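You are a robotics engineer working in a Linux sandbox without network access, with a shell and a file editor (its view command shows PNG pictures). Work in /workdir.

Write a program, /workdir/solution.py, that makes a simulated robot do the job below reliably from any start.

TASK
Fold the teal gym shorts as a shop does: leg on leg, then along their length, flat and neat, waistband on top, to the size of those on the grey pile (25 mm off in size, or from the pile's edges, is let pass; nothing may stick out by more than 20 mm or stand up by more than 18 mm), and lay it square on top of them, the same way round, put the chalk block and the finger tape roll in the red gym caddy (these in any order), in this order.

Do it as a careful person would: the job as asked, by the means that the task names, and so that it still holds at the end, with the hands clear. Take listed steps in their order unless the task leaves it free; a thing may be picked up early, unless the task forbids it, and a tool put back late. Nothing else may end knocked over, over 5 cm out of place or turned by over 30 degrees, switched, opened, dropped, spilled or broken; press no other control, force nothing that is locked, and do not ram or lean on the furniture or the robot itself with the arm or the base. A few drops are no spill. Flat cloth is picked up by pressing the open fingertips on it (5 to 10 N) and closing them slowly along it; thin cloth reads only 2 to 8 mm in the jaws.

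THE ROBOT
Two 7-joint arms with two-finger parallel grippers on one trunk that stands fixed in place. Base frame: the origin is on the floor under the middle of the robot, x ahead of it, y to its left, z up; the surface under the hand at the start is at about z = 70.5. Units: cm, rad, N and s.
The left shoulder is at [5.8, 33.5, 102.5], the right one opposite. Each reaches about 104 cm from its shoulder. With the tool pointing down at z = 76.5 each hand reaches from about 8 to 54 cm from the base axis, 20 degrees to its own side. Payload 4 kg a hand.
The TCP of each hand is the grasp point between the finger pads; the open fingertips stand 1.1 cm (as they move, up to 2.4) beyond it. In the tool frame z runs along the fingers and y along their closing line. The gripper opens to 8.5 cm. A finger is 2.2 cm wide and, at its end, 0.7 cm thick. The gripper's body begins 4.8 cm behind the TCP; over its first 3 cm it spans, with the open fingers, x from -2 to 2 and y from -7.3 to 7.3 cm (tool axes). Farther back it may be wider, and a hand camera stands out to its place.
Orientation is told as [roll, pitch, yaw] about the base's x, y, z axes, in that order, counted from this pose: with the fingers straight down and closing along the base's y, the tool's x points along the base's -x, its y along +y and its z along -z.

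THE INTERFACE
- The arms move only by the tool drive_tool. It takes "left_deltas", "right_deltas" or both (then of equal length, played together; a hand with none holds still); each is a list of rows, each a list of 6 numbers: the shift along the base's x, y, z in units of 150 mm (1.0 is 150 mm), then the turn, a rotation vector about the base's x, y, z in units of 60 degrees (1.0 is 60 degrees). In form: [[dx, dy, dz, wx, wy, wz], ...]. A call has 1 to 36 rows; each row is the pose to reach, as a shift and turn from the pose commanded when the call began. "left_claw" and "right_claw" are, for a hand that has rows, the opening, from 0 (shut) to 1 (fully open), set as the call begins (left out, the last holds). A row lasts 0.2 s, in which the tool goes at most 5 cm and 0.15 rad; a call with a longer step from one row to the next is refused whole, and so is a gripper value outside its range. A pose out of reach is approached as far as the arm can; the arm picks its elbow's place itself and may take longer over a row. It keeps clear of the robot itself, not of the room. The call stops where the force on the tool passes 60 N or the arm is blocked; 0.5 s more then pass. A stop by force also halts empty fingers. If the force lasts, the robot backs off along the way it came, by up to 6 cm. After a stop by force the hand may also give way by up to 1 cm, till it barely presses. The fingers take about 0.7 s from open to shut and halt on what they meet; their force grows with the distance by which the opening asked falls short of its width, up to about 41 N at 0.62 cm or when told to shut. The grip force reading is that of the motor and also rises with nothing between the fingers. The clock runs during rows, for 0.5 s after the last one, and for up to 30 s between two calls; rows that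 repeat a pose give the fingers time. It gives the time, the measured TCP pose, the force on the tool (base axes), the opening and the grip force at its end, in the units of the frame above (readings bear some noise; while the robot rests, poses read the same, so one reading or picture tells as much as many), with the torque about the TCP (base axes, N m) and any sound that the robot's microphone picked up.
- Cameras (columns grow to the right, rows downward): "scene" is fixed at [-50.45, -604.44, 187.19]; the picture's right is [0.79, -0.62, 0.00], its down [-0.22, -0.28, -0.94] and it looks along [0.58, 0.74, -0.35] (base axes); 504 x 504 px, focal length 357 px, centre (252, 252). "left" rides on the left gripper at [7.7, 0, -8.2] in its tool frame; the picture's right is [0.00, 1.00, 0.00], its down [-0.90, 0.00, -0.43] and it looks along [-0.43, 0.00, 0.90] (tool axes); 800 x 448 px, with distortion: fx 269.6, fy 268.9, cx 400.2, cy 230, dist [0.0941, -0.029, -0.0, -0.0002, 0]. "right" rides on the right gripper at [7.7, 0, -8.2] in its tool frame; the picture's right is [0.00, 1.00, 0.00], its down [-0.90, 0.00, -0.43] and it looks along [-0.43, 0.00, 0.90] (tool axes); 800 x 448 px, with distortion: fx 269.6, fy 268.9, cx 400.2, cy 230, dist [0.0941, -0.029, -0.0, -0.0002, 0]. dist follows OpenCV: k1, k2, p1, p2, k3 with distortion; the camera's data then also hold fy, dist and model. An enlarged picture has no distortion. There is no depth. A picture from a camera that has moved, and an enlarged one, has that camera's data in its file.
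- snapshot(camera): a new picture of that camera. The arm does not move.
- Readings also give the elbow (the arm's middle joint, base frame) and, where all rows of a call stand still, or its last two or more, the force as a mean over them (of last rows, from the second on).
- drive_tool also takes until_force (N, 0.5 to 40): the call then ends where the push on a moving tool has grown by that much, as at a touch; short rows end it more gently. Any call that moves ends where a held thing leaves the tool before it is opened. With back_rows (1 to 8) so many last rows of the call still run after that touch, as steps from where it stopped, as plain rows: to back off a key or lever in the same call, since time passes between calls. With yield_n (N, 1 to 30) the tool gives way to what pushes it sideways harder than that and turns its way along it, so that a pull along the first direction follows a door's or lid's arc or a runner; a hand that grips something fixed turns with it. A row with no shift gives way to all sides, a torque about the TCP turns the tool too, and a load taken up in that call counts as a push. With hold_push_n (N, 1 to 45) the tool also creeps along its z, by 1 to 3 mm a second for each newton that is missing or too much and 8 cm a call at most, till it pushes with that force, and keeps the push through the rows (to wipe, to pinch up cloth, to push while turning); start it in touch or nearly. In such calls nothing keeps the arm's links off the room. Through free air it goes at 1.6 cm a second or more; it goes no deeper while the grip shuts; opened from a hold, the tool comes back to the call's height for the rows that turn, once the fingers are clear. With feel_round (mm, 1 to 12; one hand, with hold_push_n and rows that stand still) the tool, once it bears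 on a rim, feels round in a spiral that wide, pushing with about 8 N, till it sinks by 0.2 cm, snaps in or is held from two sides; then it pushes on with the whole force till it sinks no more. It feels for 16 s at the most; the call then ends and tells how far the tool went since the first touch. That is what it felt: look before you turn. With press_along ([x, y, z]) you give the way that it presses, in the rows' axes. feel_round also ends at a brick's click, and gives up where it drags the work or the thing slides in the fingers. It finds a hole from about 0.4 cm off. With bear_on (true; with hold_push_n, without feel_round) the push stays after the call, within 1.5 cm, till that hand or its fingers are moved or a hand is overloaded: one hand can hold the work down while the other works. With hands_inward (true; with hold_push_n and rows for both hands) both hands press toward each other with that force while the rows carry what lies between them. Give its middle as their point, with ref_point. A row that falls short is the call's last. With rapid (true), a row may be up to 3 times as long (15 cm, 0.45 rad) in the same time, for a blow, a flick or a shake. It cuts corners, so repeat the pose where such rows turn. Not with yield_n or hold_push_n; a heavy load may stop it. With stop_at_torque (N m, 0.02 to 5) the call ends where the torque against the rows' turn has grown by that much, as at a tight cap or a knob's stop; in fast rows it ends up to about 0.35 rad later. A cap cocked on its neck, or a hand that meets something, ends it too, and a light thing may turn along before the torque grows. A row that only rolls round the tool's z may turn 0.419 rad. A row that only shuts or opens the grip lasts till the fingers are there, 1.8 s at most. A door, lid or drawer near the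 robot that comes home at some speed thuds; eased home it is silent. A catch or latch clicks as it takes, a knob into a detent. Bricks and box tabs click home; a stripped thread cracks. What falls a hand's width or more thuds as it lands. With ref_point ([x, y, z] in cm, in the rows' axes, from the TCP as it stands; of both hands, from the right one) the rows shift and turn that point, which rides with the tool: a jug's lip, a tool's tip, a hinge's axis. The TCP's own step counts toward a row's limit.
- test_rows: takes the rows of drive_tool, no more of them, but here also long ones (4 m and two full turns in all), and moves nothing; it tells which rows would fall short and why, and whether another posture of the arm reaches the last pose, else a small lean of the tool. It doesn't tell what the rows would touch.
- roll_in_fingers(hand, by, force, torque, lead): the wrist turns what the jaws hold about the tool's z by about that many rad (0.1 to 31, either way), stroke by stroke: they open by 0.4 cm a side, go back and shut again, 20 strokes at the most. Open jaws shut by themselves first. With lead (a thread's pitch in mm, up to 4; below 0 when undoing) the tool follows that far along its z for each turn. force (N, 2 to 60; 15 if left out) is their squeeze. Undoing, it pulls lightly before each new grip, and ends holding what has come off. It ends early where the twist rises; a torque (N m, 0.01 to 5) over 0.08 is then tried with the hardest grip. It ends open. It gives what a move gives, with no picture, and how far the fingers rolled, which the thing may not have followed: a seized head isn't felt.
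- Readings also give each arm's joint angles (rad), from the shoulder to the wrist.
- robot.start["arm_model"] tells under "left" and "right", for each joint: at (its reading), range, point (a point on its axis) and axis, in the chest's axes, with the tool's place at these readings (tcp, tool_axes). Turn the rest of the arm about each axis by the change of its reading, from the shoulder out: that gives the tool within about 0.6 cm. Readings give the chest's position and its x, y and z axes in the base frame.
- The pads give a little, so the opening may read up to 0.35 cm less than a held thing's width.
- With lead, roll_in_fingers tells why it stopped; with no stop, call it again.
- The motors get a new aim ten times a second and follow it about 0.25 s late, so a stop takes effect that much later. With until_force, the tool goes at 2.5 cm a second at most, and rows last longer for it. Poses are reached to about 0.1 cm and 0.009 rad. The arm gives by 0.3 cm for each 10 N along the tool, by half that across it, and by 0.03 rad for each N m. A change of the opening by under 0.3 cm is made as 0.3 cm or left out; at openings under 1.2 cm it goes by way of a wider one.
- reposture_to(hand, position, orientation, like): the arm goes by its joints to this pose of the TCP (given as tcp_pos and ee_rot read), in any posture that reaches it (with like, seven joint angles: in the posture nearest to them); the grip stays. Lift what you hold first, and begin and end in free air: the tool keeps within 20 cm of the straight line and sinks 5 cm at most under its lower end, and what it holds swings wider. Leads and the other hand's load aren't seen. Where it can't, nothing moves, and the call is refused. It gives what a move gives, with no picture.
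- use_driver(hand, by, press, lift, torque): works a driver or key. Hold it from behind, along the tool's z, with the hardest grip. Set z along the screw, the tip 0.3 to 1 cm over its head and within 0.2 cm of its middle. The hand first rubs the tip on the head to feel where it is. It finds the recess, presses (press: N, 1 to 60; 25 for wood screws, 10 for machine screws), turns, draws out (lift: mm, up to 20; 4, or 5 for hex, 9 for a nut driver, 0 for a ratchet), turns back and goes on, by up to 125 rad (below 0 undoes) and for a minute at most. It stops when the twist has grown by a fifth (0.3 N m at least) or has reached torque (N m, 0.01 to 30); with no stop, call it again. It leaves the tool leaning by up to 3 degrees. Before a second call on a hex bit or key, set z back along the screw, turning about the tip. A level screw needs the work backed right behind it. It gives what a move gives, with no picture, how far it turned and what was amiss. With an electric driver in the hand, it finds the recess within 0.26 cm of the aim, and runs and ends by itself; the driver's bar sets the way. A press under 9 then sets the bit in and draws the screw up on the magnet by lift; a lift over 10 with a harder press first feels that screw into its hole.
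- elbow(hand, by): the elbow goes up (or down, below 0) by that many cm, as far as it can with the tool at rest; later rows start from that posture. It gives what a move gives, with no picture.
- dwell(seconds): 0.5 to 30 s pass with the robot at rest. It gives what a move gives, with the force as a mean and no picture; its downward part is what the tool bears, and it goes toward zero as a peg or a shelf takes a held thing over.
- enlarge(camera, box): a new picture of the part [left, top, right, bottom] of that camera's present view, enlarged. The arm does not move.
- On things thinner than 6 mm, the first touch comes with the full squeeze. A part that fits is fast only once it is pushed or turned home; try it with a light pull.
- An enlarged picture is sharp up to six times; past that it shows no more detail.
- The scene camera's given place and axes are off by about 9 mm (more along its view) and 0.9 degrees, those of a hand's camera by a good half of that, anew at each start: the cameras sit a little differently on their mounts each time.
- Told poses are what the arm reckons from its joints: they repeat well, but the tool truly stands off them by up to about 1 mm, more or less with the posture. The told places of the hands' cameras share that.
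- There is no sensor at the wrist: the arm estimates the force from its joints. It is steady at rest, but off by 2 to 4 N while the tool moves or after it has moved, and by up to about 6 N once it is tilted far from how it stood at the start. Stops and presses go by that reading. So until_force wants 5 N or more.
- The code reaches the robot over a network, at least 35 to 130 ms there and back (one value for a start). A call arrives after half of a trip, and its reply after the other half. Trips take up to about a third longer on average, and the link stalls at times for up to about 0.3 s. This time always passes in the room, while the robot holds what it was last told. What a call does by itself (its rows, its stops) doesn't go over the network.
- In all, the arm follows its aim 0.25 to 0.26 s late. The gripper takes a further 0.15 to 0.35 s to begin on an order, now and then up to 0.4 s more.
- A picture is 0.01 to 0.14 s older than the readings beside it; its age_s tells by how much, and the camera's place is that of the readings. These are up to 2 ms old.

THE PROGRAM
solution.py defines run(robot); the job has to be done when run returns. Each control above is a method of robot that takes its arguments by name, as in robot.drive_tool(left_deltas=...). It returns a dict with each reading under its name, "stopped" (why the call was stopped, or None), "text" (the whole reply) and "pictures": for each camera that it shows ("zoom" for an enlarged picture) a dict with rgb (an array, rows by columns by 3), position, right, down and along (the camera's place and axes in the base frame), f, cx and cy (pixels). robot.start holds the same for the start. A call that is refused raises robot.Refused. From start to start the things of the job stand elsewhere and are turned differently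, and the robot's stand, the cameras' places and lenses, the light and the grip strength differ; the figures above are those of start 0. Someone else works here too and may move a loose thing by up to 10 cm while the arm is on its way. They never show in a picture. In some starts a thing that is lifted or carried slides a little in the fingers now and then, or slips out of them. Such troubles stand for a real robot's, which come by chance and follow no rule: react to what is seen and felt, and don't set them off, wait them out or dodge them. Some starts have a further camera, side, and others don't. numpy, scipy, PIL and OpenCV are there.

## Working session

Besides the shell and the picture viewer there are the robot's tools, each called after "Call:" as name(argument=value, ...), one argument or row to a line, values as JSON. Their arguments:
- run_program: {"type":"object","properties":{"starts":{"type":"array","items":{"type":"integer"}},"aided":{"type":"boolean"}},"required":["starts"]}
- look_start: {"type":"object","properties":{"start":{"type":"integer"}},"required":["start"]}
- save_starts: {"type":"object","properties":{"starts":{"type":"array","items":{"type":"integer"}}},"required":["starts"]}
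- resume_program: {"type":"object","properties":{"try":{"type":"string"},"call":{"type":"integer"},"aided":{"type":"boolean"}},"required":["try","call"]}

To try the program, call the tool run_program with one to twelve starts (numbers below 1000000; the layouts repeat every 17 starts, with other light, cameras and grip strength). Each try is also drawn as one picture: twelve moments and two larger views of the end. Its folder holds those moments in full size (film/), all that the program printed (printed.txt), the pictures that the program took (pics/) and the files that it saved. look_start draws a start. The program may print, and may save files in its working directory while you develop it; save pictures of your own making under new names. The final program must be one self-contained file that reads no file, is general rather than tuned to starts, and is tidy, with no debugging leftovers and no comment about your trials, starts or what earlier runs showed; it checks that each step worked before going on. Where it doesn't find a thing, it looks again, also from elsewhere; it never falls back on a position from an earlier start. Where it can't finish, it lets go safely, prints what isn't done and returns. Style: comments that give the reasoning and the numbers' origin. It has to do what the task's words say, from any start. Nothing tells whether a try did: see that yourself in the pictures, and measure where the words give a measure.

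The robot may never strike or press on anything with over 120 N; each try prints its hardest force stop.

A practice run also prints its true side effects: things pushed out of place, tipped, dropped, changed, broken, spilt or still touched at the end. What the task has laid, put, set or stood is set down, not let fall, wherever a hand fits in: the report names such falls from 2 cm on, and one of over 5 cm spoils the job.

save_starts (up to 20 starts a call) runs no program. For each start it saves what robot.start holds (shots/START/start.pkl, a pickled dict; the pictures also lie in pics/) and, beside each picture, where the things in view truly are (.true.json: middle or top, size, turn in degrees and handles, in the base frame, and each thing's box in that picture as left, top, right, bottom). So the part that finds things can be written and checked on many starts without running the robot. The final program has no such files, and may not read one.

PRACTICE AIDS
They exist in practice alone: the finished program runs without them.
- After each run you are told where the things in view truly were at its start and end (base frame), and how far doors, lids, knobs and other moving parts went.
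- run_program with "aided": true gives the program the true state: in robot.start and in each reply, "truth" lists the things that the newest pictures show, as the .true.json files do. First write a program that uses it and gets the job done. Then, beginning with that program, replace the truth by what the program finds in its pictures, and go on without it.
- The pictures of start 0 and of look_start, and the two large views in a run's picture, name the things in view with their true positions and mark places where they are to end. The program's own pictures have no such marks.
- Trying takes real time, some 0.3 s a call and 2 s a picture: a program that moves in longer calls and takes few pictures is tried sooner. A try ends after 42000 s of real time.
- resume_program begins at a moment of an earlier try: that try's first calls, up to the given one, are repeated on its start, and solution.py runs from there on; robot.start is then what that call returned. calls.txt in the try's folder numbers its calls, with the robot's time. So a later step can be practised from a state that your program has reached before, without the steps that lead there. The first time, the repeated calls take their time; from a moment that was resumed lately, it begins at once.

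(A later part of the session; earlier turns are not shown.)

```bash
cd /workdir && ls && cat mk.sh && wc -l src/*.py && cat src/p1_core.py
```

```text
__pycache__
dv.py
e1.py
e2.py
e3.py
e4.py
e5.py
e6.py
e7.py
ed.py
fake.py
keys.py
lib0.py
log.txt
mk.sh
mont.py
names.py
pics
pk
runs
shots
sol.py
solution.py
src
src_v1
src_v2
src_v3
src_v4
start0
t1.py
t10.py
t11.py
t12.py
t13.py
t14.py
t15.py
t16.py
t17.py
t18.py
t19.py
t2.py
t20.py
t21.py
t3.py
t4.py
t5.py
t6.py
t7.py
t8.py
t9.py
tmp
vt.py
x1.py
x2.py
x3.py
x4.py
x5.py
x6.py
x6d.py
x7.py
#!/bin/bash
# mk.sh            : final solution.py ; mk.sh dev [exp.py] : with hooks
cd /workdir; cat src/p1_core.py src/p2_see.py src/p3_job.py > sol.py
if [ -z "$1" ]; then cp sol.py solution.py; else shift; cat sol.py src/dev.py keys.py "$@" > solution.py; fi
python3 -m py_compile solution.py
python3 names.py
   94 src/dev.py
  332 src/p1_core.py
  278 src/p2_see.py
  550 src/p3_job.py
 1254 total
"""Fold the teal shorts onto the grey pile, then put the chalk and the tape in the caddy.

The heap is lifted by one corner of its waist, the other hand takes the second corner in the air, and
the shorts are drawn out flat on the table. Lifted by their middle line they fall leg on leg; lifted
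again across their length they fall in two and are laid on the pile, waistband on top. There they are
tugged to the pile's width and pressed flat.

Units: cm, rad, N. A pose is [x, y, z, yaw, lean_x, lean_y], where the lean is the angle by which the
fingers point away from straight down. At yaw 0 the jaws close along y and the camera, which sits on
the robot's side of the hand, faces away from the robot.
"""
import itertools
from collections import namedtuple

import cv2
import numpy as np
from scipy import ndimage
from scipy.optimize import least_squares
from scipy.spatial.transform import Rotation

PI = np.pi

# The robot, from its description.
HANDS = ("left", "right")
SIDE = {"left": 1, "right": -1}
SHOULDER = {hand: np.array([5.8, 33.5 * SIDE[hand], 102.5]) for hand in HANDS}
OPEN = 8.5                          # the jaws' widest opening
WRIST = 31.0                        # from the TCP back to the wrist, by the arm model
REACH = (33.0, 69.0)                # shoulder to wrist, with the elbow neither shut nor straight
WORK_AREA = (10, 100, -60, 80)      # x from, x to, y from, y to: all that the hands can reach
TABLE = 70.5

# The things' own sizes. Where they stand is found in the pictures.
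PILE_TOP = TABLE + 3.6              # the tray's floor and two folded shorts of 1.6 each
TRAY_SIZE = np.array([32.0, 35.0])
CADDY_FLOOR, CADDY_RIM = TABLE + 0.4, TABLE + 4.5
CADDY_SIZE = np.array([11.0, 17.0])
CHALK_HEIGHT, TAPE_HEIGHT = 3.0, 2.5
THING_WIDTH = 5.0                   # of the chalk and of the tape roll
WAIST = 34.5                        # the waistband laid flat (35.5), less what the jaws hold
LENGTH = 46.0                       # from the waist's edge to the hems; the crotch is at 28

# The folding.
HANG_Z = 129.0                      # the shorts hang about 60 cm deep from a corner
HANG_LEAN = 0.5                     # enough to reach that height; more would hide the waist behind the fingers
LEG_PINCH = 34.0                    # below the waist: low enough to keep the hems from drooping
NOSE = 2.4                          # what the jaws hold of a fold, beyond their tips' line
FOLD_LINE = 26.0                    # below the waist: the grey shorts' length (27), less the fold's roundness

# What the task lets pass.
SIZE_LIMIT, STICK_OUT_LIMIT, STAND_UP_LIMIT = 2.5, 2.0, 1.8


class Failed(Exception):
    """A step could not be done."""


# ---------------------------------------------------------------------------------------- geometry

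def unit(angle):
    return np.array([np.cos(angle), np.sin(angle)])


def bearing(vector):
    return np.arctan2(vector[1], vector[0])


def length(vector):
    return np.linalg.norm(vector, axis=-1)


def nearest_turn(angle, wanted, period):
    """The angle plus whole periods that lies nearest to the wanted one."""
    return angle + period * np.round((wanted - angle) / period)


def rotation(pose):
    return Rotation.from_rotvec([pose[5], -pose[4], 0]) * Rotation.from_rotvec([0, 0, pose[3]])


def finger_axis(lean):
    angle = length(lean)
    return np.array([*(np.asarray(lean) * np.sinc(angle / PI)), -np.cos(angle)])


def least_lean(hand, point, along=None):
    """The smallest lean, along the given line or the arm's own, that brings a point into easy reach."""
    point = np.asarray(point, float)
    along = (point - SHOULDER[hand])[:2] if along is None else np.asarray(along, float)
    along = along / length(along)

    def cost(angle):
        span = length(point - WRIST * finger_axis(along * angle) - SHOULDER[hand])
        return max(REACH[0] - span, span - REACH[1], 0) + abs(angle)

    return along * min(np.arange(-40, 41) * 0.02, key=cost)


def tcp_pose(hand, point, yaw, lean=None):
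    """The pose that puts the TCP at the point, with no more lean than it takes unless one is given."""
    lean = least_lean(hand, point) if lean is None else lean
    return np.array([*point, yaw, *lean], float)


def tip_length(opening):
    """How far the fingertips stand beyond the TCP: 2.4 shut, 1.1 open, on the arc of their linkage."""
    return 2.4 - 1.3 * (opening / OPEN) ** 3


def tip_pose(hand, point, yaw, lean=None, opening=0.0):
    """The pose that puts the middle between the fingertips at the point."""
    point = np.asarray(point, float)
    lean = least_lean(hand, point + [0, 0, tip_length(opening)]) if lean is None else lean
    return tcp_pose(hand, point - finger_axis(lean) * tip_length(opening), yaw, lean)


def shifted(pose, dx=0.0, dy=0.0, dz=0.0):
    return pose + [dx, dy, dz, 0, 0, 0]


class View:
    """A picture with its camera; mount is the camera's own shift and turn off its told place."""

    def __init__(self, picture, mount):
        self.picture = picture
        self.rgb = np.ascontiguousarray(picture["rgb"])
        told = np.array([picture["right"], picture["down"], picture["along"]], float).T
        self.axes = told @ Rotation.from_rotvec(mount[3:]).as_matrix()
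        self.place = np.asarray(picture["position"], float) + told @ mount[:3]
        self.focal = np.array([picture["f"], picture.get("fy", picture["f"])])
        self.centre = np.array([picture["cx"], picture["cy"]])
        dist = picture.get("dist")
        self.k1, self.k2 = (0.0, 0.0) if dist is None else dist[:2]

    def spread(self, flat):
        """The lens's radial factor; its tangential part is under a tenth of a pixel."""
        r2 = np.minimum((flat ** 2).sum(-1, keepdims=True), 3.2)
        return 1 + self.k1 * r2 + self.k2 * r2 ** 2

    def pixels(self, points):
        local = (np.asarray(points, float) - self.place) @ self.axes
        flat = local[..., :2] / np.maximum(local[..., 2:], 1e-3)
        return np.clip(self.centre + self.focal * flat * self.spread(flat), -1e4, 1e4)

    def rays(self, pixels):
        flat = bent = (np.asarray(pixels, float) - self.centre) / self.focal
        for _ in range(6):
            flat = bent / self.spread(flat)
        return np.concatenate([flat, np.ones_like(flat[..., :1])], -1) @ self.axes.T

    def on_level(self, pixels, z):
        rays = self.rays(pixels)
        return self.place[:2] + rays[..., :2] * (z - self.place[2]) / rays[..., 2:]


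class Plan:
    """A view redrawn from straight above, true to scale for whatever lies at height z."""

    def __init__(self, view, z, area=WORK_AREA, scale=5):
        self.view, self.z, self.scale = view, z, scale
        self.corner = np.array([area[1], area[3]], float)
        rows, cols = int((area[1] - area[0]) * scale), int((area[3] - area[2]) * scale)
        self.xy = self.place(np.dstack(np.meshgrid(np.arange(cols), np.arange(rows))))
        source = view.pixels(np.dstack([self.xy, np.full((rows, cols), z)])).astype(np.float32)
        self.rgb = cv2.remap(view.rgb, source, None, cv2.INTER_LINEAR)
        self.seen = ((source >= 0) & (source <= np.array(view.rgb.shape[1::-1]) - 1)).all(-1)

    def place(self, pixels):
        return self.corner - np.asarray(pixels, float)[..., ::-1] / self.scale

    def covers(self, mask, xy):
        cell = np.round((self.corner - xy) * self.scale).astype(int)
        cell = np.clip(cell, 0, np.array(mask.shape) - 1)
        return mask[cell[..., 0], cell[..., 1]]

    def outlines(self, mask):
        """(area, outline) of each patch of the mask, the largest first."""
        found = cv2.findContours(mask.astype(np.uint8), cv2.RETR_EXTERNAL, cv2.CHAIN_APPROX_NONE)[0]
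        patches = [(cv2.contourArea(c) / self.scale ** 2, self.place(c[:, 0])) for c in found]
        return sorted(patches, key=lambda patch: -patch[0])


def around(xy, reach):
    return xy[0] - reach, xy[0] + reach, xy[1] - reach, xy[1] + reach


class Box:
    """A rectangle on the table; `ahead` is its axis that lies nearest to +x, `left` the other one."""

    def __init__(self, points, turn=None):
        self.points = points = np.asarray(points, np.float32)
        if turn is None:
            turn = nearest_turn(np.radians(cv2.minAreaRect(points)[2]), 0, PI / 2)
        self.turn, self.ahead, self.left = turn, unit(turn), unit(turn + PI / 2)
        axes = np.array([self.ahead, self.left])
        low, high = (points @ axes.T).min(0), (points @ axes.T).max(0)
        self.centre, self.size = (low + high) / 2 @ axes, high - low

    def at(self, ahead, left):
        return self.centre + self.ahead * ahead + self.left * left

    def offset(self, xy):
        """(ahead, left) of a point from the centre."""
        return (xy - self.centre) @ np.array([self.ahead, self.left]).T

    def outside(self, xy):
        """How far points lie outside the rectangle; below 0 for those inside."""
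        return (np.abs(self.offset(xy)) - self.size / 2).max(-1)

    def top_face(self, size, view):
        """Trims a solid's silhouette to its top: the walls show only on the sides that face the camera."""
        towards = self.offset(view.place[:2])
        excess = np.maximum(self.size - size, 0) * np.sign(towards) * (np.abs(towards) > self.size / 2)
        self.centre = self.at(*(-excess / 2))
        return self


# -------------------------------------------------------------------------------------------- arms

class Arms:
    """Moves both hands through poses and keeps their latest readings."""

    def __init__(self, robot):
        self.robot = robot
        self.readings = dict(robot.start)
        self.mount = {hand: np.zeros(6) for hand in HANDS}
        # The last joint tells which whole turn of the yaw the wrist is wound to.
        self.pose = {hand: self.read_pose(hand, SIDE[hand] * (PI - self.joints(hand)[6])) for hand in HANDS}

    def joints(self, hand):
        return self.readings[hand + "_joint angles"]

    def opening(self, hand):
        return self.readings[hand + "_grip_width"]

    def holds_cloth(self, hand):
        """Empty jaws read 0; one layer reads 0.15 cm and a ridge of eight about 1."""
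        return 0.1 <= self.opening(hand) < 2

    def tips(self, hand):
        pose = self.pose[hand]
        return pose[:3] + finger_axis(pose[4:]) * tip_length(self.opening(hand))

    def read_pose(self, hand, about_yaw):
        turn = Rotation.from_euler("xyz", self.readings[hand + "_ee_rot"])
        axis = turn.apply([0, 0, -1])
        lean = unit(bearing(axis)) * np.arctan2(length(axis[:2]), -axis[2])
        yaw = (rotation([0, 0, 0, 0, *lean]).inv() * turn).as_rotvec()[2]
        return np.array([*self.readings[hand + "_tcp_pos"], nearest_turn(yaw, about_yaw, 2 * PI), *lean])

    def play(self, paths, jaws, **options):
        """Drives the rows, 36 to a call. Returns why they were stopped, or None."""
        for first in range(0, len(next(iter(paths.values()))), 36):
            call = {hand + "_claw": float(np.clip(width / OPEN, 0, 1)) for hand, width in jaws.items()}
            rows = {hand: path[first:first + 36] for hand, path in paths.items()}
            for hand, poses in rows.items():
                now = self.pose[hand]
                back = rotation(now).inv()
                call[hand + "_deltas"] = [
                    np.r_[(pose - now)[:3] / 15, (rotation(pose) * back).as_rotvec() / (PI / 3)].tolist()
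                    for pose in poses]
            reply = self.robot.drive_tool(**call, **options)
            self.readings.update(reply)
            for hand, poses in rows.items():
                self.pose[hand] = self.read_pose(hand, (self.pose[hand][3] + poses[-1][3]) / 2)
            if reply["stopped"]:
                return reply["stopped"]
            if any(length((self.pose[hand] - poses[-1])[:3]) > 6 for hand, poses in rows.items()):
                return None if "hold_push_n" in options else "out of reach"
            jaws = {}
        return None

    def move(self, *waypoints, step=4.5, rest=0, jaws=None, **options):
        """Goes in straight lines through the waypoints, each a dict of poses by hand."""
        at = {hand: self.pose[hand] for point in waypoints for hand in point}
        paths = {hand: [] for hand in at}
        for point in waypoints:
            ways = {hand: point.get(hand, at[hand]) - at[hand] for hand in at}
            # A row may go 5 cm and turn 0.15 rad.
            rows = max(max(length(way[:3]) / step, (abs(way[3]) + length(way[4:])) / 0.14, 1)
                       for way in ways.values())
            rows = int(np.ceil(rows))
            for hand, way in ways.items():
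                paths[hand] += [at[hand] + way * (row + 1) / rows for row in range(rows)]
                at[hand] = paths[hand][-1]
        return self.play({hand: path + path[-1:] * rest for hand, path in paths.items()}, jaws or {}, **options)

    def go(self, *waypoints, **options):
        """A move through free air, which has to arrive."""
        stopped = self.move(*waypoints, **options)
        if stopped:
            raise Failed("an arm was stopped on its way (%s)" % stopped)

    def raised(self, dz, hands=HANDS):
        return {hand: shifted(self.pose[hand], dz=dz) for hand in hands}

    def rise(self, z, hands=HANDS):
        """Takes empty hands up to z if they are lower. Cloth may cling for a moment and end the first call."""
        poses = {hand: shifted(self.pose[hand], dz=z - self.pose[hand][2]) for hand in hands if self.pose[hand][2] < z}
        if poses and self.move(poses, step=3):
            self.go(poses, step=3)

    def set_jaws(self, jaws, rows=1, **options):
        self.play({hand: [self.pose[hand]] * rows for hand in jaws}, jaws, **options)

    def unwind(self, hand, swing=1.5):
        """Takes an arm back to its plain posture if its joints have wandered or its elbow has swung so far."""
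        joints, pose = self.joints(hand), self.pose[hand]
        if abs(joints[0]) < 1.7 and abs(joints[2]) < swing and joints[1] > -0.2:
            return
        outward = bearing(pose[:3] - SHOULDER[hand])
        last = nearest_turn(PI + SIDE[hand] * (outward - pose[3]), 0, 2 * PI)
        plain = [-SIDE[hand] * outward, 0.45, 0, 1.5, 0, 1.2, np.clip(last, -3, 3)]
        try:
            self.readings.update(self.robot.reposture_to(
                hand=hand, position=self.readings[hand + "_tcp_pos"],
                orientation=self.readings[hand + "_ee_rot"], like=[float(angle) for angle in plain]))
        except self.robot.Refused:
            return
        self.pose[hand] = self.read_pose(hand, pose[3])

    def look(self, hand):
        return View(self.robot.snapshot(camera=hand)["pictures"][hand], self.mount[hand])

    def look_closer(self, hand, view, area, z):
        """An enlarged picture of that part of the table in the hand's present view."""
        pixels = view.pixels([[x, y, z] for x in area[:2] for y in area[2:]])
        size = np.array(view.rgb.shape[1::-1])
        low = np.clip(pixels.min(0), 0, size - 40)
        high = np.clip(pixels.max(0), low + 39, size - 1)
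        reply = self.robot.enlarge(camera=hand, box=[int(edge) for edge in (*low, *high)])
        return View(reply["pictures"]["zoom"], self.mount[hand])
```

```bash
cd /workdir && cat src/p2_see.py
```

```text
# ------------------------------------------------------------------------------------------ seeing

def channels(rgb, blur=0.8):
    return np.moveaxis(cv2.GaussianBlur(rgb.astype(np.float32), (0, 0), blur), -1, 0)


def hue_and_saturation(rgb):
    """Hue in degrees from -180 to 180, with red at 0, and saturation from 0 to 1."""
    hsv = cv2.cvtColor(cv2.GaussianBlur(rgb.astype(np.float32), (0, 0), 0.8), cv2.COLOR_RGB2HSV)
    return (hsv[..., 0] + 180) % 360 - 180, hsv[..., 1]


def is_wood(rgb):
    hue, saturation = hue_and_saturation(rgb)
    return (hue > 10) & (hue < 50) & (saturation > 0.25)


def is_teal(rgb):
    """Green and blue both well over red, which holds from the lit faces down into the folds."""
    red, green, blue = channels(rgb)
    return (green > 1.15 * red + 6) & (blue > 1.1 * red + 4) & (green > 0.78 * blue)


def grain_matches(one, other, half=18, search=22):
    """Pixels in two plans' views that show the same spots of the table's grain."""
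    greys = []
    for plan in (one, other):
        grey = np.log(plan.rgb.astype(np.float32).sum(-1) + 30)
        greys.append(cv2.GaussianBlur(grey, (0, 0), 1.0) - cv2.GaussianBlur(grey, (0, 0), 6.0))
    wide = half + search
    bare = ndimage.uniform_filter((is_wood(one.rgb) & is_wood(other.rgb)).astype(np.float32), 2 * wide) > 0.97
    found = []
    for row, col in itertools.product(*(range(wide, size - wide, half) for size in bare.shape)):
        if not bare[row, col]:
            continue
        score = cv2.matchTemplate(greys[1][row - wide:row + wide + 1, col - wide:col + wide + 1],
                                  greys[0][row - half:row + half + 1, col - half:col + half + 1],
                                  cv2.TM_CCOEFF_NORMED)
        _, best, _, (u, v) = cv2.minMaxLoc(score)
        if best < 0.65 or not (0 < u < 2 * search and 0 < v < 2 * search):
            continue
        before, after = score[[v, v - 1], [u - 1, u]], score[[v, v + 1], [u + 1, u]]
        peak = np.array([u, v]) - search + (after - before) / (2 * (2 * best - before - after) + 1e-6)
        found.append([[col, row], [col, row] + peak])
    found = np.reshape(found, (-1, 2, 2))
    return [plan.view.pixels(np.c_[plan.place(found[:, k]), np.full(len(found), TABLE)])
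            for k, plan in enumerate((one, other))]


def camera_mount(views):
    """The shift and turn of a hand camera that make its views agree on where the table's grain lies."""
    plans = [Plan(view, TABLE) for view in views]
    pairs = [(one.view.picture, other.view.picture, *grain_matches(one, other))
             for one, other in itertools.combinations(plans, 2)]
    likely = np.array([0.4] * 3 + [0.008] * 3)      # the mounts are told to about 5 mm and half a degree

    def misfit(guess):
        mount = guess * likely
        gaps = [View(one, mount).on_level(here, TABLE) - View(other, mount).on_level(there, TABLE)
                for one, other, here, there in pairs]
        return np.r_[np.concatenate(gaps).ravel() / 0.15, guess]     # a match is good to about 1.5 mm

    return least_squares(misfit, np.zeros(6), loss="soft_l1").x * likely


def steadiest(boxes):
    """Of one thing's boxes, found at rising thresholds, the one that changes least with the threshold."""
    if len(boxes) < 3:
        return None
    change = [length(after.size - before.size) for before, after in zip(boxes, boxes[2:])]
    return boxes[1 + int(np.argmin(change))]


def find_pile(view):
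    """The grey pile: a patch of a folded garment's size that is bluer than the tray, in light or shade."""
    plan = Plan(view, PILE_TOP - 0.5)
    red, green, blue = channels(plan.rgb, 1.2)
    blueness = (blue + 5) / (red + 5) * (green < 1.25 * red)
    boxes = []
    for limit in np.arange(0.8, 1.35, 0.01):
        for area, outline in plan.outlines(ndimage.binary_opening(blueness > limit, iterations=3)):
            box = Box(outline)
            if 450 < area < 900 and 23 < box.size.min() and box.size.max() < 32.5 and area > 0.75 * box.size.prod():
                boxes.append(box)
                break
    return steadiest(boxes)


def find_caddy(view, area):
    """The rim of the caddy: a red rectangle, of which a hand may hide a part."""
    plan = Plan(view, CADDY_RIM, area)
    hue, saturation = hue_and_saturation(plan.rgb)
    boxes = []
    for limit in range(-2, 16):
        mask = ndimage.binary_opening((hue > -25) & (hue < limit) & (saturation > 0.3), iterations=2)
        for area, outline in plan.outlines(mask):
            box = Box(outline)
            size = CADDY_SIZE if box.size[0] < box.size[1] else CADDY_SIZE[::-1]
            if area > 0.5 * box.size.prod() and (box.size > size - 1).all() and (box.size < size + 3.5).all():
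                boxes.append(box.top_face(size, view))
                break
    return steadiest(boxes)


def find_chalk(view, area, narrowest):
    """The top of the chalk: a white square with a crisp edge, which glare on the table lacks."""
    plan = Plan(view, TABLE + CHALK_HEIGHT, area, scale=10)
    whiteness = channels(plan.rgb).min(0)
    boxes = []
    for limit in range(110, 252, 5):
        for patch, outline in plan.outlines(ndimage.binary_opening(whiteness > limit, iterations=3)):
            box = Box(outline)
            if box.size.min() > narrowest and 4.2 < box.size.max() < 7.2 and patch > 0.85 * box.size.prod():
                boxes.append(box.top_face(THING_WIDTH, view))
                break
    return steadiest(boxes)


def is_blue(rgb):
    red, green, blue = channels(rgb)
    return (blue > 1.35 * red + 8) & (blue > 1.2 * green)


def find_tape(view, area, narrowest):
    """The top of the tape roll: a blue disc."""
    plan = Plan(view, TABLE + TAPE_HEIGHT, area, scale=10)
    for patch, outline in plan.outlines(ndimage.binary_closing(is_blue(plan.rgb), iterations=2)):
        box = Box(outline)
        if box.size.min() > narrowest and 4.2 < box.size.max() < 7.5 and patch > 0.6 * box.size.prod():
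            return box.top_face(THING_WIDTH, view)
    return None


class Cloth:
    """The teal shorts' silhouette, as if it lay at height z."""

    def __init__(self, view, z, area=WORK_AREA, scale=5):
        self.plan = Plan(view, z, area, scale)
        labels, count = ndimage.label(is_teal(self.plan.rgb))
        if not count:
            raise Failed("the teal shorts are not in sight")
        self.mask = ndimage.binary_fill_holes(labels == 1 + np.argmax(np.bincount(labels.ravel())[1:]))
        self.area, self.outline = self.plan.outlines(self.mask)[0]
        self.points = self.plan.xy[self.mask]
        self.centre = self.points.mean(0)
        self.cut_off = (ndimage.binary_dilation(self.mask, iterations=2) & ~self.plan.seen).any()

    def covers(self, xy):
        return self.plan.covers(self.mask, xy)

    def corners(self, radius=2.0):
        """(tip, inward direction) of the outline's corners, the sharpest first."""
        size = int(radius * self.plan.scale)
        disc = np.argwhere(length(np.moveaxis(np.mgrid[-size:size + 1, -size:size + 1], 0, -1)) <= size) - size
        disc = disc / self.plan.scale
        covered = self.covers(self.outline[:, None] + disc)
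        openness = covered.mean(1)       # 0.25 at a right angle, 0.5 along an edge
        sharpest = openness <= ndimage.minimum_filter1d(openness, 2 * size + 1, mode="wrap")
        found = []
        for k in sorted(np.flatnonzero(sharpest & (openness < 0.42)), key=lambda k: openness[k]):
            if all(length(self.outline[k] - tip) > radius for tip, _ in found):
                found.append((self.outline[k], unit(bearing(disc[covered[k]].mean(0)))))
        return found

    def span(self, origin, along, reach=40):
        """How far the silhouette runs along a line through the origin: (from, to), or None if it misses."""
        steps = np.arange(-reach, reach, 0.1)
        steps = steps[self.covers(origin + steps[:, None] * along)]
        return (steps[0], steps[-1]) if len(steps) else None


def hanging_corner(view, tips, facing):
    """Where the free corner hangs of a waist that the fingertips hold by the other one, or None.

    The stiff waistband stands out from the hanging cloth like a fin, on the side that the jaws' camera
    faces, so from above its end is the farthest point of the silhouette there. It hangs a waist's width
    from the fingers, which gives its height.
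    """
    points = Cloth(view, tips[2] - np.sqrt(WAIST ** 2 - 13 ** 2), around(tips, 24), scale=8).points - tips[:2]
    points = points[points @ unit(facing) > 0.2 * length(points)]
    if not len(points) or not 7 < length(points).max() < 21:
        return None
    farthest = points[np.argmax(length(points))]
    loop = points[(length(points) > length(farthest) - 3) & (length(points - farthest) < 5.5)]
    box = Box(loop, bearing(loop.mean(0)))
    end = box.at(box.size[0] / 2 - 0.5, 0)
    return np.array([*(tips[:2] + end), tips[2] - np.sqrt(WAIST ** 2 - end @ end)])


class Spread:
    """Measures of the shorts where they lie open, with the waist away from the robot."""

    def __init__(self, cloth):
        self.cloth = cloth
        # The sides flare by about 15 degrees, so the waist's corners stand out most along these diagonals.
        self.corners = {hand: cloth.outline[np.argmax(cloth.outline @ [1, 0.75 * SIDE[hand]])] for hand in HANDS}
        across = self.corners["left"] - self.corners["right"]
        self.width = length(across)
        self.turn = bearing(across) - PI / 2
        self.ahead, self.left = unit(self.turn), unit(self.turn + PI / 2)
        middle = self.corners["right"] + across / 2
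        self.waist = middle + self.ahead * (cloth.span(middle, self.ahead) or (0, 0))[1]
        self.length = -((cloth.outline - self.waist) @ self.ahead).min()

    def is_open(self):
        """Flat, the shorts cover 2100 cm2; a pleat takes a little of that, a leg folded over much more."""
        return (self.cloth.area > 1750 and abs(self.width - WAIST) < 3.5 and abs(self.length - LENGTH) < 4
                and abs(self.turn) < 0.3 and self.inseams() is not None)

    def inseams(self):
        """(place, gap) where one pinch takes the inner edges of both legs, well below the crotch."""
        for below in np.arange(LEG_PINCH, 24, -0.5):
            origin = self.waist - self.ahead * below
            middle = origin + self.left * np.mean(self.cloth.span(origin, self.left) or 0)
            line = middle + np.arange(-9, 9, 0.1)[:, None] * self.left
            bare = line[~self.cloth.covers(line)]
            if len(bare) <= 35:
                return (bare.mean(0) if len(bare) else middle), len(bare) * 0.1
        return None


class Halved:
    """Measures of the shorts where they lie leg on leg, with the fold on the left."""

    def __init__(self, cloth):
        self.cloth = cloth
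        rows = cloth.outline[:, 0].max() - np.arange(4, 30)
        edge = [(cloth.span(np.array([x, cloth.centre[1]]), unit(PI / 2)) or (0, 0))[1] for x in rows]
        slope, y0 = np.polyfit(rows, cloth.centre[1] + np.array(edge), 1)
        self.box = Box(cloth.outline, np.arctan(slope))
        self.turn, self.ahead, self.left = self.box.turn, self.box.ahead, self.box.left
        on_fold = np.array([rows[0], y0 + slope * rows[0]])
        self.origin = on_fold + self.ahead * np.percentile((cloth.outline - on_fold) @ self.ahead, 98)

    def is_halved(self):
        return (900 < self.cloth.area < 1350 and abs(self.box.size[0] - LENGTH) < 5 and 24 < self.box.size[1] < 33
                and abs(self.turn) < 0.3)

    def is_neat(self):
        """Half the shorts cover 1100 cm2, and a corner that is tucked under takes 60 or more of it."""
        return self.cloth.area > 1030 and self.box.size[1] < 31

    def at(self, below, inward):
        """The point so far below the waist's edge and so far in from the fold."""
        return self.origin - self.ahead * below - self.left * inward


def find_bumps(views, area):
    """(height, xy) of the places where the folded shorts stand highest over their flat top, highest first.

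    Redrawn at the right height, all views show a spot's weave in the same place; so the height of each
    spot is the one at which they agree best.
    """
    def weave(view, z):
        grey = np.log(Plan(view, z, area, scale=8).rgb.astype(np.float32).sum(-1) + 30)
        detail = cv2.GaussianBlur(grey, (0, 0), 2) - cv2.GaussianBlur(grey, (0, 0), 6)
        return detail / np.sqrt(cv2.GaussianBlur(detail ** 2, (0, 0), 6) + 1e-7)

    levels = PILE_TOP + np.arange(0, 6, 0.2)
    agreement = []
    for z in levels:
        pairs = itertools.combinations([weave(view, z) for view in views], 2)
        agreement.append(cv2.GaussianBlur(sum(one * other for one, other in pairs), (0, 0), 10))
    height = ndimage.median_filter(levels[np.argmax(agreement, axis=0)], 9)
    # At the outline the views see past the edge differently, so its last 1.5 cm are left out.
    cloth = Cloth(views[0], PILE_TOP + 1.5, area, scale=8)
    inside = ndimage.binary_erosion(cloth.mask, iterations=12)
    height, places = height[inside] - np.median(height[inside]), cloth.plan.xy[inside]
    bumps = []
    while len(bumps) < 4 and len(height):
        peak = places[np.argmax(height)]
        near = length(places - peak) < 4
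        top = np.percentile(height[near], 90)
        bumps.append((top, places[near & (height >= top)].mean(0)))
        height, places = height[~near], places[~near]
    return sorted(bumps, key=lambda bump: -bump[0])
```

```bash
cd /workdir && sed -n 1,330p src/p3_job.py
```

```text
# ----------------------------------------------------------------------------------------- the job

Thing = namedtuple("Thing", "name find is_round slot")
CHALK = Thing("chalk block", find_chalk, False, -1)
TAPE = Thing("tape roll", find_tape, True, 1)


class Job:
    def __init__(self, robot):
        self.robot = robot
        self.arms = Arms(robot)
        self.pile = self.caddy = None
        self.lane = None            # y of the middle of the free strip of table

    # -- looking

    def over(self, hand, xy, z, yaw):
        """The pose at height z whose camera, 7.7 cm beside the fingers, is straight above xy."""
        return tcp_pose(hand, [*(np.asarray(xy) + 7.7 * unit(yaw)), z], yaw)

    def search(self, hand, find, xy, z, yaw, name):
        """Looks from above xy, then from places around it, which also shifts the glare on the table."""
        for dx, dy, dz in ((0, 0, 0), (-5, -8, 4), (-5, 8, 4), (3, -3, 0), (-10, 0, 6)):
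            pose = self.over(hand, np.add(xy, (dx, dy)), min(z + dz, 120), yaw)
            if length(pose - self.arms.pose[hand]) > 0.5:
                self.arms.go({hand: pose}, rest=1)
            found = find(self.arms.look(hand))
            if found is not None:
                return found
        raise Failed("the %s could not be found" % name)

    def survey(self):
        """Finds how the hand cameras sit on their mounts, then the pile, the caddy and the free strip."""
        arms = self.arms
        views = {hand: [View(self.robot.start["pictures"][hand], arms.mount[hand])] for hand in HANDS}
        # Three heights and three turns tell a camera's tilt from its shift.
        for left, right in ((([48, 38, 105], 1.5 * PI), ([46, -14, 105], -PI)),
                            (([52, 30, 112], PI), ([50, -22, 112], -PI / 2)),
                            (([48, 28, 118], PI / 2), ([44, -12, 119], 0))):
            arms.go({"left": tcp_pose("left", *left), "right": tcp_pose("right", *right)},
                    rest=1, jaws={hand: OPEN for hand in HANDS})
            for hand in HANDS:
                arms.unwind(hand)
                views[hand].append(arms.look(hand))
        for hand in HANDS:
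            arms.mount[hand] = camera_mount(views[hand])
        # From its last pose the left camera takes in the whole of its side of the table.
        above = np.array([48, 20.3])
        self.pile = self.search("left", find_pile, above, 118, PI / 2, "grey pile")
        self.caddy = self.search("left", lambda view: find_caddy(view, around(self.pile.centre, 45)),
                                 above, 118, PI / 2, "red caddy")
        # The open shorts are 56 cm wide beside the tray and 48 cm beside the caddy.
        self.lane = min(self.pile.centre[1] - TRAY_SIZE[1] / 2 - 29.5, self.caddy.centre[1] - CADDY_SIZE[1] / 2 - 26)

    def beside_pile(self):
        """From above this point the left camera, facing right, sees the whole pile with the arm at ease."""
        return np.array([max(self.pile.centre[0], 42), self.pile.centre[1] + 8])

    def view_lane(self):
        """The shorts as they lie in the free strip, seen by the right hand with the left one aside."""
        arms = self.arms
        # This lean sets the camera upright, so that it takes in the whole strip.
        eye = tcp_pose("right", [52, self.lane - 6, 119], -PI / 2, (0, 0.3))
        aside = self.over("left", self.beside_pile(), 110, np.clip(arms.pose["left"][3], PI, 1.5 * PI))
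        arms.rise(TABLE + 14)
        arms.go({"left": aside, "right": eye}, rest=1)
        arms.set_jaws({hand: OPEN for hand in HANDS})
        for hand in HANDS:
            arms.unwind(hand)
        return Cloth(arms.look("right"), TABLE + 1.5)

    def view_pile(self):
        """The outline of the folded shorts, as (ahead, left) from the middle of the pile."""
        arms = self.arms
        arms.rise(PILE_TOP + 12)
        arms.go({"left": self.over("left", self.beside_pile(), 110, 1.5 * PI),
                 "right": tcp_pose("right", [45, self.lane, 105], -PI / 2)}, rest=1)
        arms.set_jaws({hand: OPEN for hand in HANDS})
        return self.pile.offset(Cloth(arms.look("left"), PILE_TOP + 1, around(self.pile.centre, 35), scale=8).outline)

    def view_bumps(self):
        """The bumps of the folded shorts, from three views 10 cm apart."""
        arms, area, views = self.arms, around(self.pile.centre, 18), []
        arms.rise(PILE_TOP + 12)
        for offset in ((3, 10), (10, 2), (0, 0)):
            arms.go({"left": self.over("left", self.beside_pile() + offset, 110, 1.5 * PI)}, rest=1, jaws={"left": OPEN})
            views.insert(0, arms.look_closer("left", arms.look("left"), area, PILE_TOP + 2))
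        return find_bumps(views, area)

    # -- handling cloth

    def pinch(self, spots, z=TABLE):
        """Presses the open fingertips on the cloth and shuts them; spots: hand -> (xy, yaw, opening, lean)."""
        arms = self.arms
        down = {hand: tip_pose(hand, [*xy, z + 1.0], yaw, lean, opening)
                for hand, (xy, yaw, opening, lean) in spots.items()}
        jaws = {hand: spot[2] for hand, spot in spots.items()}
        arms.go({hand: shifted(pose, dz=7) for hand, pose in down.items()}, jaws=jaws)
        arms.move(down)
        press = dict(hold_push_n=8, press_along=[0, 0, -1])     # flat cloth wants 5 to 10 N
        arms.set_jaws(jaws, rows=5, **press)
        arms.set_jaws({hand: 0 for hand in spots}, rows=2, **press)
        self.check_hold(spots)

    def check_hold(self, hands):
        for hand in hands:
            if not self.arms.holds_cloth(hand):
                raise Failed("the %s hand does not hold the shorts" % hand)

    def draw_taut(self, most):
        """Moves the hands apart until the cloth pulls back. Returns their span, and whether it did pull."""
        arms = self.arms
        apart = arms.tips("left") - arms.tips("right")
        apart *= most / 2 / length(apart)
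        pulled = arms.move({hand: shifted(arms.pose[hand], *(SIDE[hand] * apart)) for hand in HANDS},
                           step=0.5, until_force=6)
        self.check_hold(HANDS)
        return length(arms.tips("left") - arms.tips("right")), bool(pulled)

    def waist_at(self, x, z, span):
        """Both hands so far apart across the free strip, their fingers leaning toward each other."""
        poses = {}
        for hand in HANDS:
            point = np.array([x, self.lane + SIDE[hand] * span / 2, z])
            lean = least_lean(hand, point + [0, 0, 2.4]) * [1, 0.5 if hand == "left" else 1] + [0, -0.2 * SIDE[hand]]
            poses[hand] = tip_pose(hand, point, SIDE[hand] * PI / 2, lean)
        return poses

    def draw_out(self, span):
        """Draws what hangs from the hands out along the free strip, lower end first, and lets go."""
        # The hems must land on the table, whose edge is just before the tray.
        far = np.clip(self.pile.centre[0] + 28.5, 74, 77.5)
        # Going forward as fast as they sink, the hands lay the cloth down without dragging it.
        self.arms.go(*(self.waist_at(far - back, z, span)
                       for back, z in ((48, 118), (24, 95), (3, 75), (0, TABLE + 1.5))), step=3.5)
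        self.arms.set_jaws({hand: 4 for hand in HANDS})

    def set_down(self):
        """Frees the hands of the shorts. Returns whether they hung from a hand and were drawn out by it."""
        arms = self.arms
        holding = [hand for hand in HANDS if arms.holds_cloth(hand) and arms.tips(hand)[2] > TABLE + 10]
        if not holding:
            arms.set_jaws({hand: 4 for hand in HANDS})
            arms.rise(PILE_TOP + 12)
            return False
        other = "left" if "right" in holding else "right"
        arms.set_jaws({other: 4})
        arms.move({other: shifted(arms.pose[other], dy=10 * SIDE[other])})
        arms.go(self.waist_at(36, 120, 29))
        self.draw_out(29)
        return True

    # -- spreading the shorts

    def find_corner(self, far):
        """A free corner at the cloth's far or near end: (tip, inward bearing, side of the waist's edge)."""
        arms = self.arms

        def find_shorts(view):
            return Cloth(view, TABLE + 3) if is_teal(view.rgb).sum() > 1500 else None

        cloth = self.search("right", find_shorts, (36.3, -12), 119, 0, "teal shorts")
        outward, side = (unit(-0.65), -1) if far else (unit(PI), 1)
        tip = cloth.outline[np.argmax(cloth.outline @ outward)]
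        for _ in range(4):
            # From close above, corners on the table show true; look until the corner has stayed put.
            arms.go({"right": self.over("right", tip - [2, 0], 94, 0)}, rest=1, jaws={"right": OPEN})
            cloth = Cloth(arms.look("right"), TABLE + 1, scale=8)
            foremost = (cloth.outline @ outward).max()
            free = [(xy, inward) for xy, inward in cloth.corners()
                    if xy @ outward > foremost - 5 and inward @ outward < -0.3]
            seen, tip = tip, free[0][0] if free else cloth.outline[np.argmax(cloth.outline @ outward)]
            if free and length(tip - seen) < 1:
                return tip, bearing(free[0][1]), side
        raise Failed("no corner of the shorts lies free")

    def hang_pose(self, y, facing):
        """The right hand so high that the hems barely touch the table, its camera facing that way."""
        return tip_pose("right", [42, y, HANG_Z], facing - PI, HANG_LEAN * unit(facing))

    def lift_by_corner(self, far):
        """The right hand takes a corner of the shorts and lets them hang from it."""
        arms = self.arms
        tip, inward, side = self.find_corner(far)
        # Jaws that close nearly along the corner's middle line take the side seam itself, and a small
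        # opening keeps the inner finger off the folds behind the tip.
        spot = tip + 0.95 * unit(inward) + 0.15 * unit(inward + side * PI / 2)
        yaw = min(nearest_turn(inward - side * 1.3, -2.3, 2 * PI), 0.15)
        arms.go({"right": tcp_pose("right", [*spot, 90], yaw)})
        self.pinch({"right": (spot, yaw, 4.2, None)})
        top = self.hang_pose(np.clip(spot[1] + 4, -16, -3), 1.2)
        ready = tcp_pose("left", [46, top[1] + 38, top[2] - 26], PI / 2, (0, -1.0))
        arms.go(arms.raised(14, ["right"]),
                {"right": tcp_pose("right", [(spot[0] + 44) / 2, top[1], 110], (yaw + top[3]) / 2, (0, 0))},
                {"right": shifted(top, dz=-8), "left": ready}, jaws={"left": OPEN})
        arms.go({"right": top}, step=1.5, rest=2)       # slowly, as the last of the cloth leaves the table
        self.check_hold(["right"])

    def await_corner(self):
        """The hanging corner's place, once its swing has died down."""
        arms = self.arms
        places = []
        for _ in range(8):
            places.append(hanging_corner(arms.look("right"), arms.tips("right"), arms.pose["right"][3] + PI))
            last = [place for place in places[-3:] if place is not None]
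            if len(last) == 3 and np.ptp(last, axis=0).max() < 1.6:
                break
            self.robot.dwell(seconds=0.5)
        if len(last) < 2:
            raise Failed("the waist's second corner does not hang free")
        return np.mean(last, axis=0)

    def take_second_corner(self):
        """The right hand turns the free corner toward the left one, which takes it in the air."""
        arms = self.arms
        for _ in range(6):
            corner, held = self.await_corner(), arms.tips("right")
            azimuth = nearest_turn(bearing(corner - held), PI / 2, 2 * PI)
            if not 1.0 < azimuth < 1.9:         # the ways by which the left arm can come in
                facing = np.clip(arms.pose["right"][3] + PI + 1.5 - azimuth, -0.3, 2.3)
                arms.go({"right": self.hang_pose(held[1], facing)}, rest=2)
                continue
            azimuth = np.clip(azimuth, 1.05, 1.7)
            outward = np.array([*unit(azimuth), 0])
            # The waistband is 4 cm deep: the fingers go 2.6 cm over it, just above the loop's lowest point.
            grasp = tip_pose("left", corner - 2.6 * outward + [0, 0, 0.8], azimuth, -1.1 * outward[:2])
            clear = shifted(grasp, *(10 * outward + [0, 0, 3]))
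            arms.go({"left": clear}, {"left": grasp}, step=3)
            arms.set_jaws({"left": 0})
            self.check_hold(["right"])
            if arms.holds_cloth("left"):
                return
            arms.set_jaws({"left": OPEN})
            arms.go({"left": shifted(clear, *(10 * outward))}, step=3)
        raise Failed("the waist's second corner could not be taken")

    def lay_open(self):
        """Stretches the waist between the hands and lays the shorts open on the table."""
        self.arms.go(self.waist_at(36, 120, WAIST - 5.5))
        span, pulled = self.draw_taut(9)
        if not pulled or span < WAIST - 4.5:
            raise Failed("the hands do not hold the two corners of the waist")
        self.draw_out(span - 0.8)       # just slack, or the waistband would spring in when it is let go

    # -- folding the shorts

    def leg_on_leg(self, waist, inseams, gap):
        """Lifts the shorts by two points of their middle line, so the legs fall together, and lays them over."""
        arms = self.arms
        turn = bearing(waist - inseams)
        arms.go({"left": tcp_pose("left", [inseams[0], inseams[1] + 8, 92], PI),
                 "right": tcp_pose("right", [waist[0] - 6, waist[1] - 6, 92], -0.1, (0.2, 0))})
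        arms.unwind("left", swing=0.3)      # an elbow that is swung inward would meet the right arm
        self.pinch({"left": (inseams, PI + turn, min(gap + 5.5, OPEN), None),
                    "right": (waist, min(turn, 0.15), 5.5, least_lean("right", [*waist, 73], unit(turn)))})
        far, fold = waist[0], self.lane + 21

        def middle_at(y, z, span):
            # The right arm passes over the left hand, whose wrist therefore leans out of its way.
            aside = (0, -0.58 if z > 90 else -np.clip((15 - y) / 60, 0, 0.5))
            return {"left": tip_pose("left", [far - span, y, z], PI, aside),
                    "right": tip_pose("right", [far, y, z], 0)}

        # Each half hangs 29 cm deep: the hands rise that high and then go left as fast as they sink.
        span = length(waist - inseams)
        lifted = {"left": tip_pose("left", [*inseams, TABLE + 11], PI, (0, -0.4)), **arms.raised(11, ["right"])}
        arms.go(lifted, middle_at(fold - 20, 101, span), middle_at(fold - 30, 100, span), step=3.5)
        span = self.draw_taut(6)[0] - 0.5
        arms.go(middle_at(fold - 30, 96, span), middle_at(fold - 3, 73.5, span),
                middle_at(fold, TABLE + 1.3, span), step=3)
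        arms.set_jaws({hand: 3.5 for hand in HANDS})

    def fold_onto_pile(self, halved):
        """Lifts the shorts across their length, so that they fall in two, and lays them on the pile."""
        arms = self.arms
        self.pile = pile = self.search("left", find_pile, self.beside_pile(), 110, 1.5 * PI, "grey pile")
        outer = -halved.cloth.span(halved.at(FOLD_LINE, 0), halved.left)[0]
        inward = {"left": 2.5, "right": outer - 3}
        grips = {hand: halved.at(FOLD_LINE, inward[hand]) for hand in HANDS}
        yaws = {"left": 1.5 * PI, "right": -PI / 2}
        arms.go({hand: tcp_pose(hand, [*grips[hand] + [0, 5 * SIDE[hand]], 92], yaws[hand]) for hand in HANDS})
        # The widest pinch gathers all four layers.
        self.pinch({hand: (grips[hand], yaws[hand] + halved.turn, OPEN, (0, -0.22 * SIDE[hand])) for hand in HANDS})
        hanging = FOLD_LINE - NOSE

        def fold_at(ahead, height):
            """The hands so far ahead of their last place and so high over the pile."""
            poses = {}
            for hand in HANDS:
                # The loose edges end up a little beyond their taut places: 0.3 ahead and 1.3 to the left.
                xy = pile.at(pile.size[0] / 2 - 0.3 - hanging + ahead, pile.size[1] / 2 - 1.3 - inward[hand])
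                if height < 10:
                    lean = -0.42 * SIDE[hand] * pile.left       # near the trunk the wrists need room
                else:
                    lean = 0.25 * pile.ahead if hand == "left" else None
                poses[hand] = tip_pose(hand, [*xy, PILE_TOP + height], yaws[hand] + pile.turn, lean)
            return poses

        arms.go(arms.raised(15), arms.raised(31), fold_at(hanging, hanging + 4), step=3.5, rest=2)
        self.check_hold(HANDS)
        # Coming toward the robot as they sink, the hands leave the legs below and the waist on top.
        arms.go(fold_at(hanging, hanging - 1), fold_at(2.5, 3), fold_at(0, 1.6), step=2.5)
        arms.set_jaws({hand: 3.5 for hand in HANDS})

    def fold_shorts(self):
        """Does whichever step the shorts' present look calls for, so that one that went wrong is done over."""
        spread = halved = None
        far, misses, laid_over = False, 0, 0
        for _ in range(10):
            try:
                if spread and spread.is_open():
                    # The ridge in the jaws flops to the left when let go, so it is taken 1.2 cm to the right.
                    self.leg_on_leg(spread.waist - 3 * spread.ahead - 1.2 * spread.left, *spread.inseams())
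                    laid_over = 1
                elif not (laid_over and halved.is_halved()):
                    self.lift_by_corner(far)
                    self.take_second_corner()
                    self.lay_open()
                    far, misses, laid_over = True, 0, 0
                elif laid_over < 3 and not halved.is_neat():
                    self.leg_on_leg(halved.at(3, 2), halved.at(LEG_PINCH, 2.5), 0)
                    laid_over += 1
                else:
                    self.fold_onto_pile(halved)
                    return
            except Failed as why:
                print("Trying again:", why)
                if self.set_down():
```

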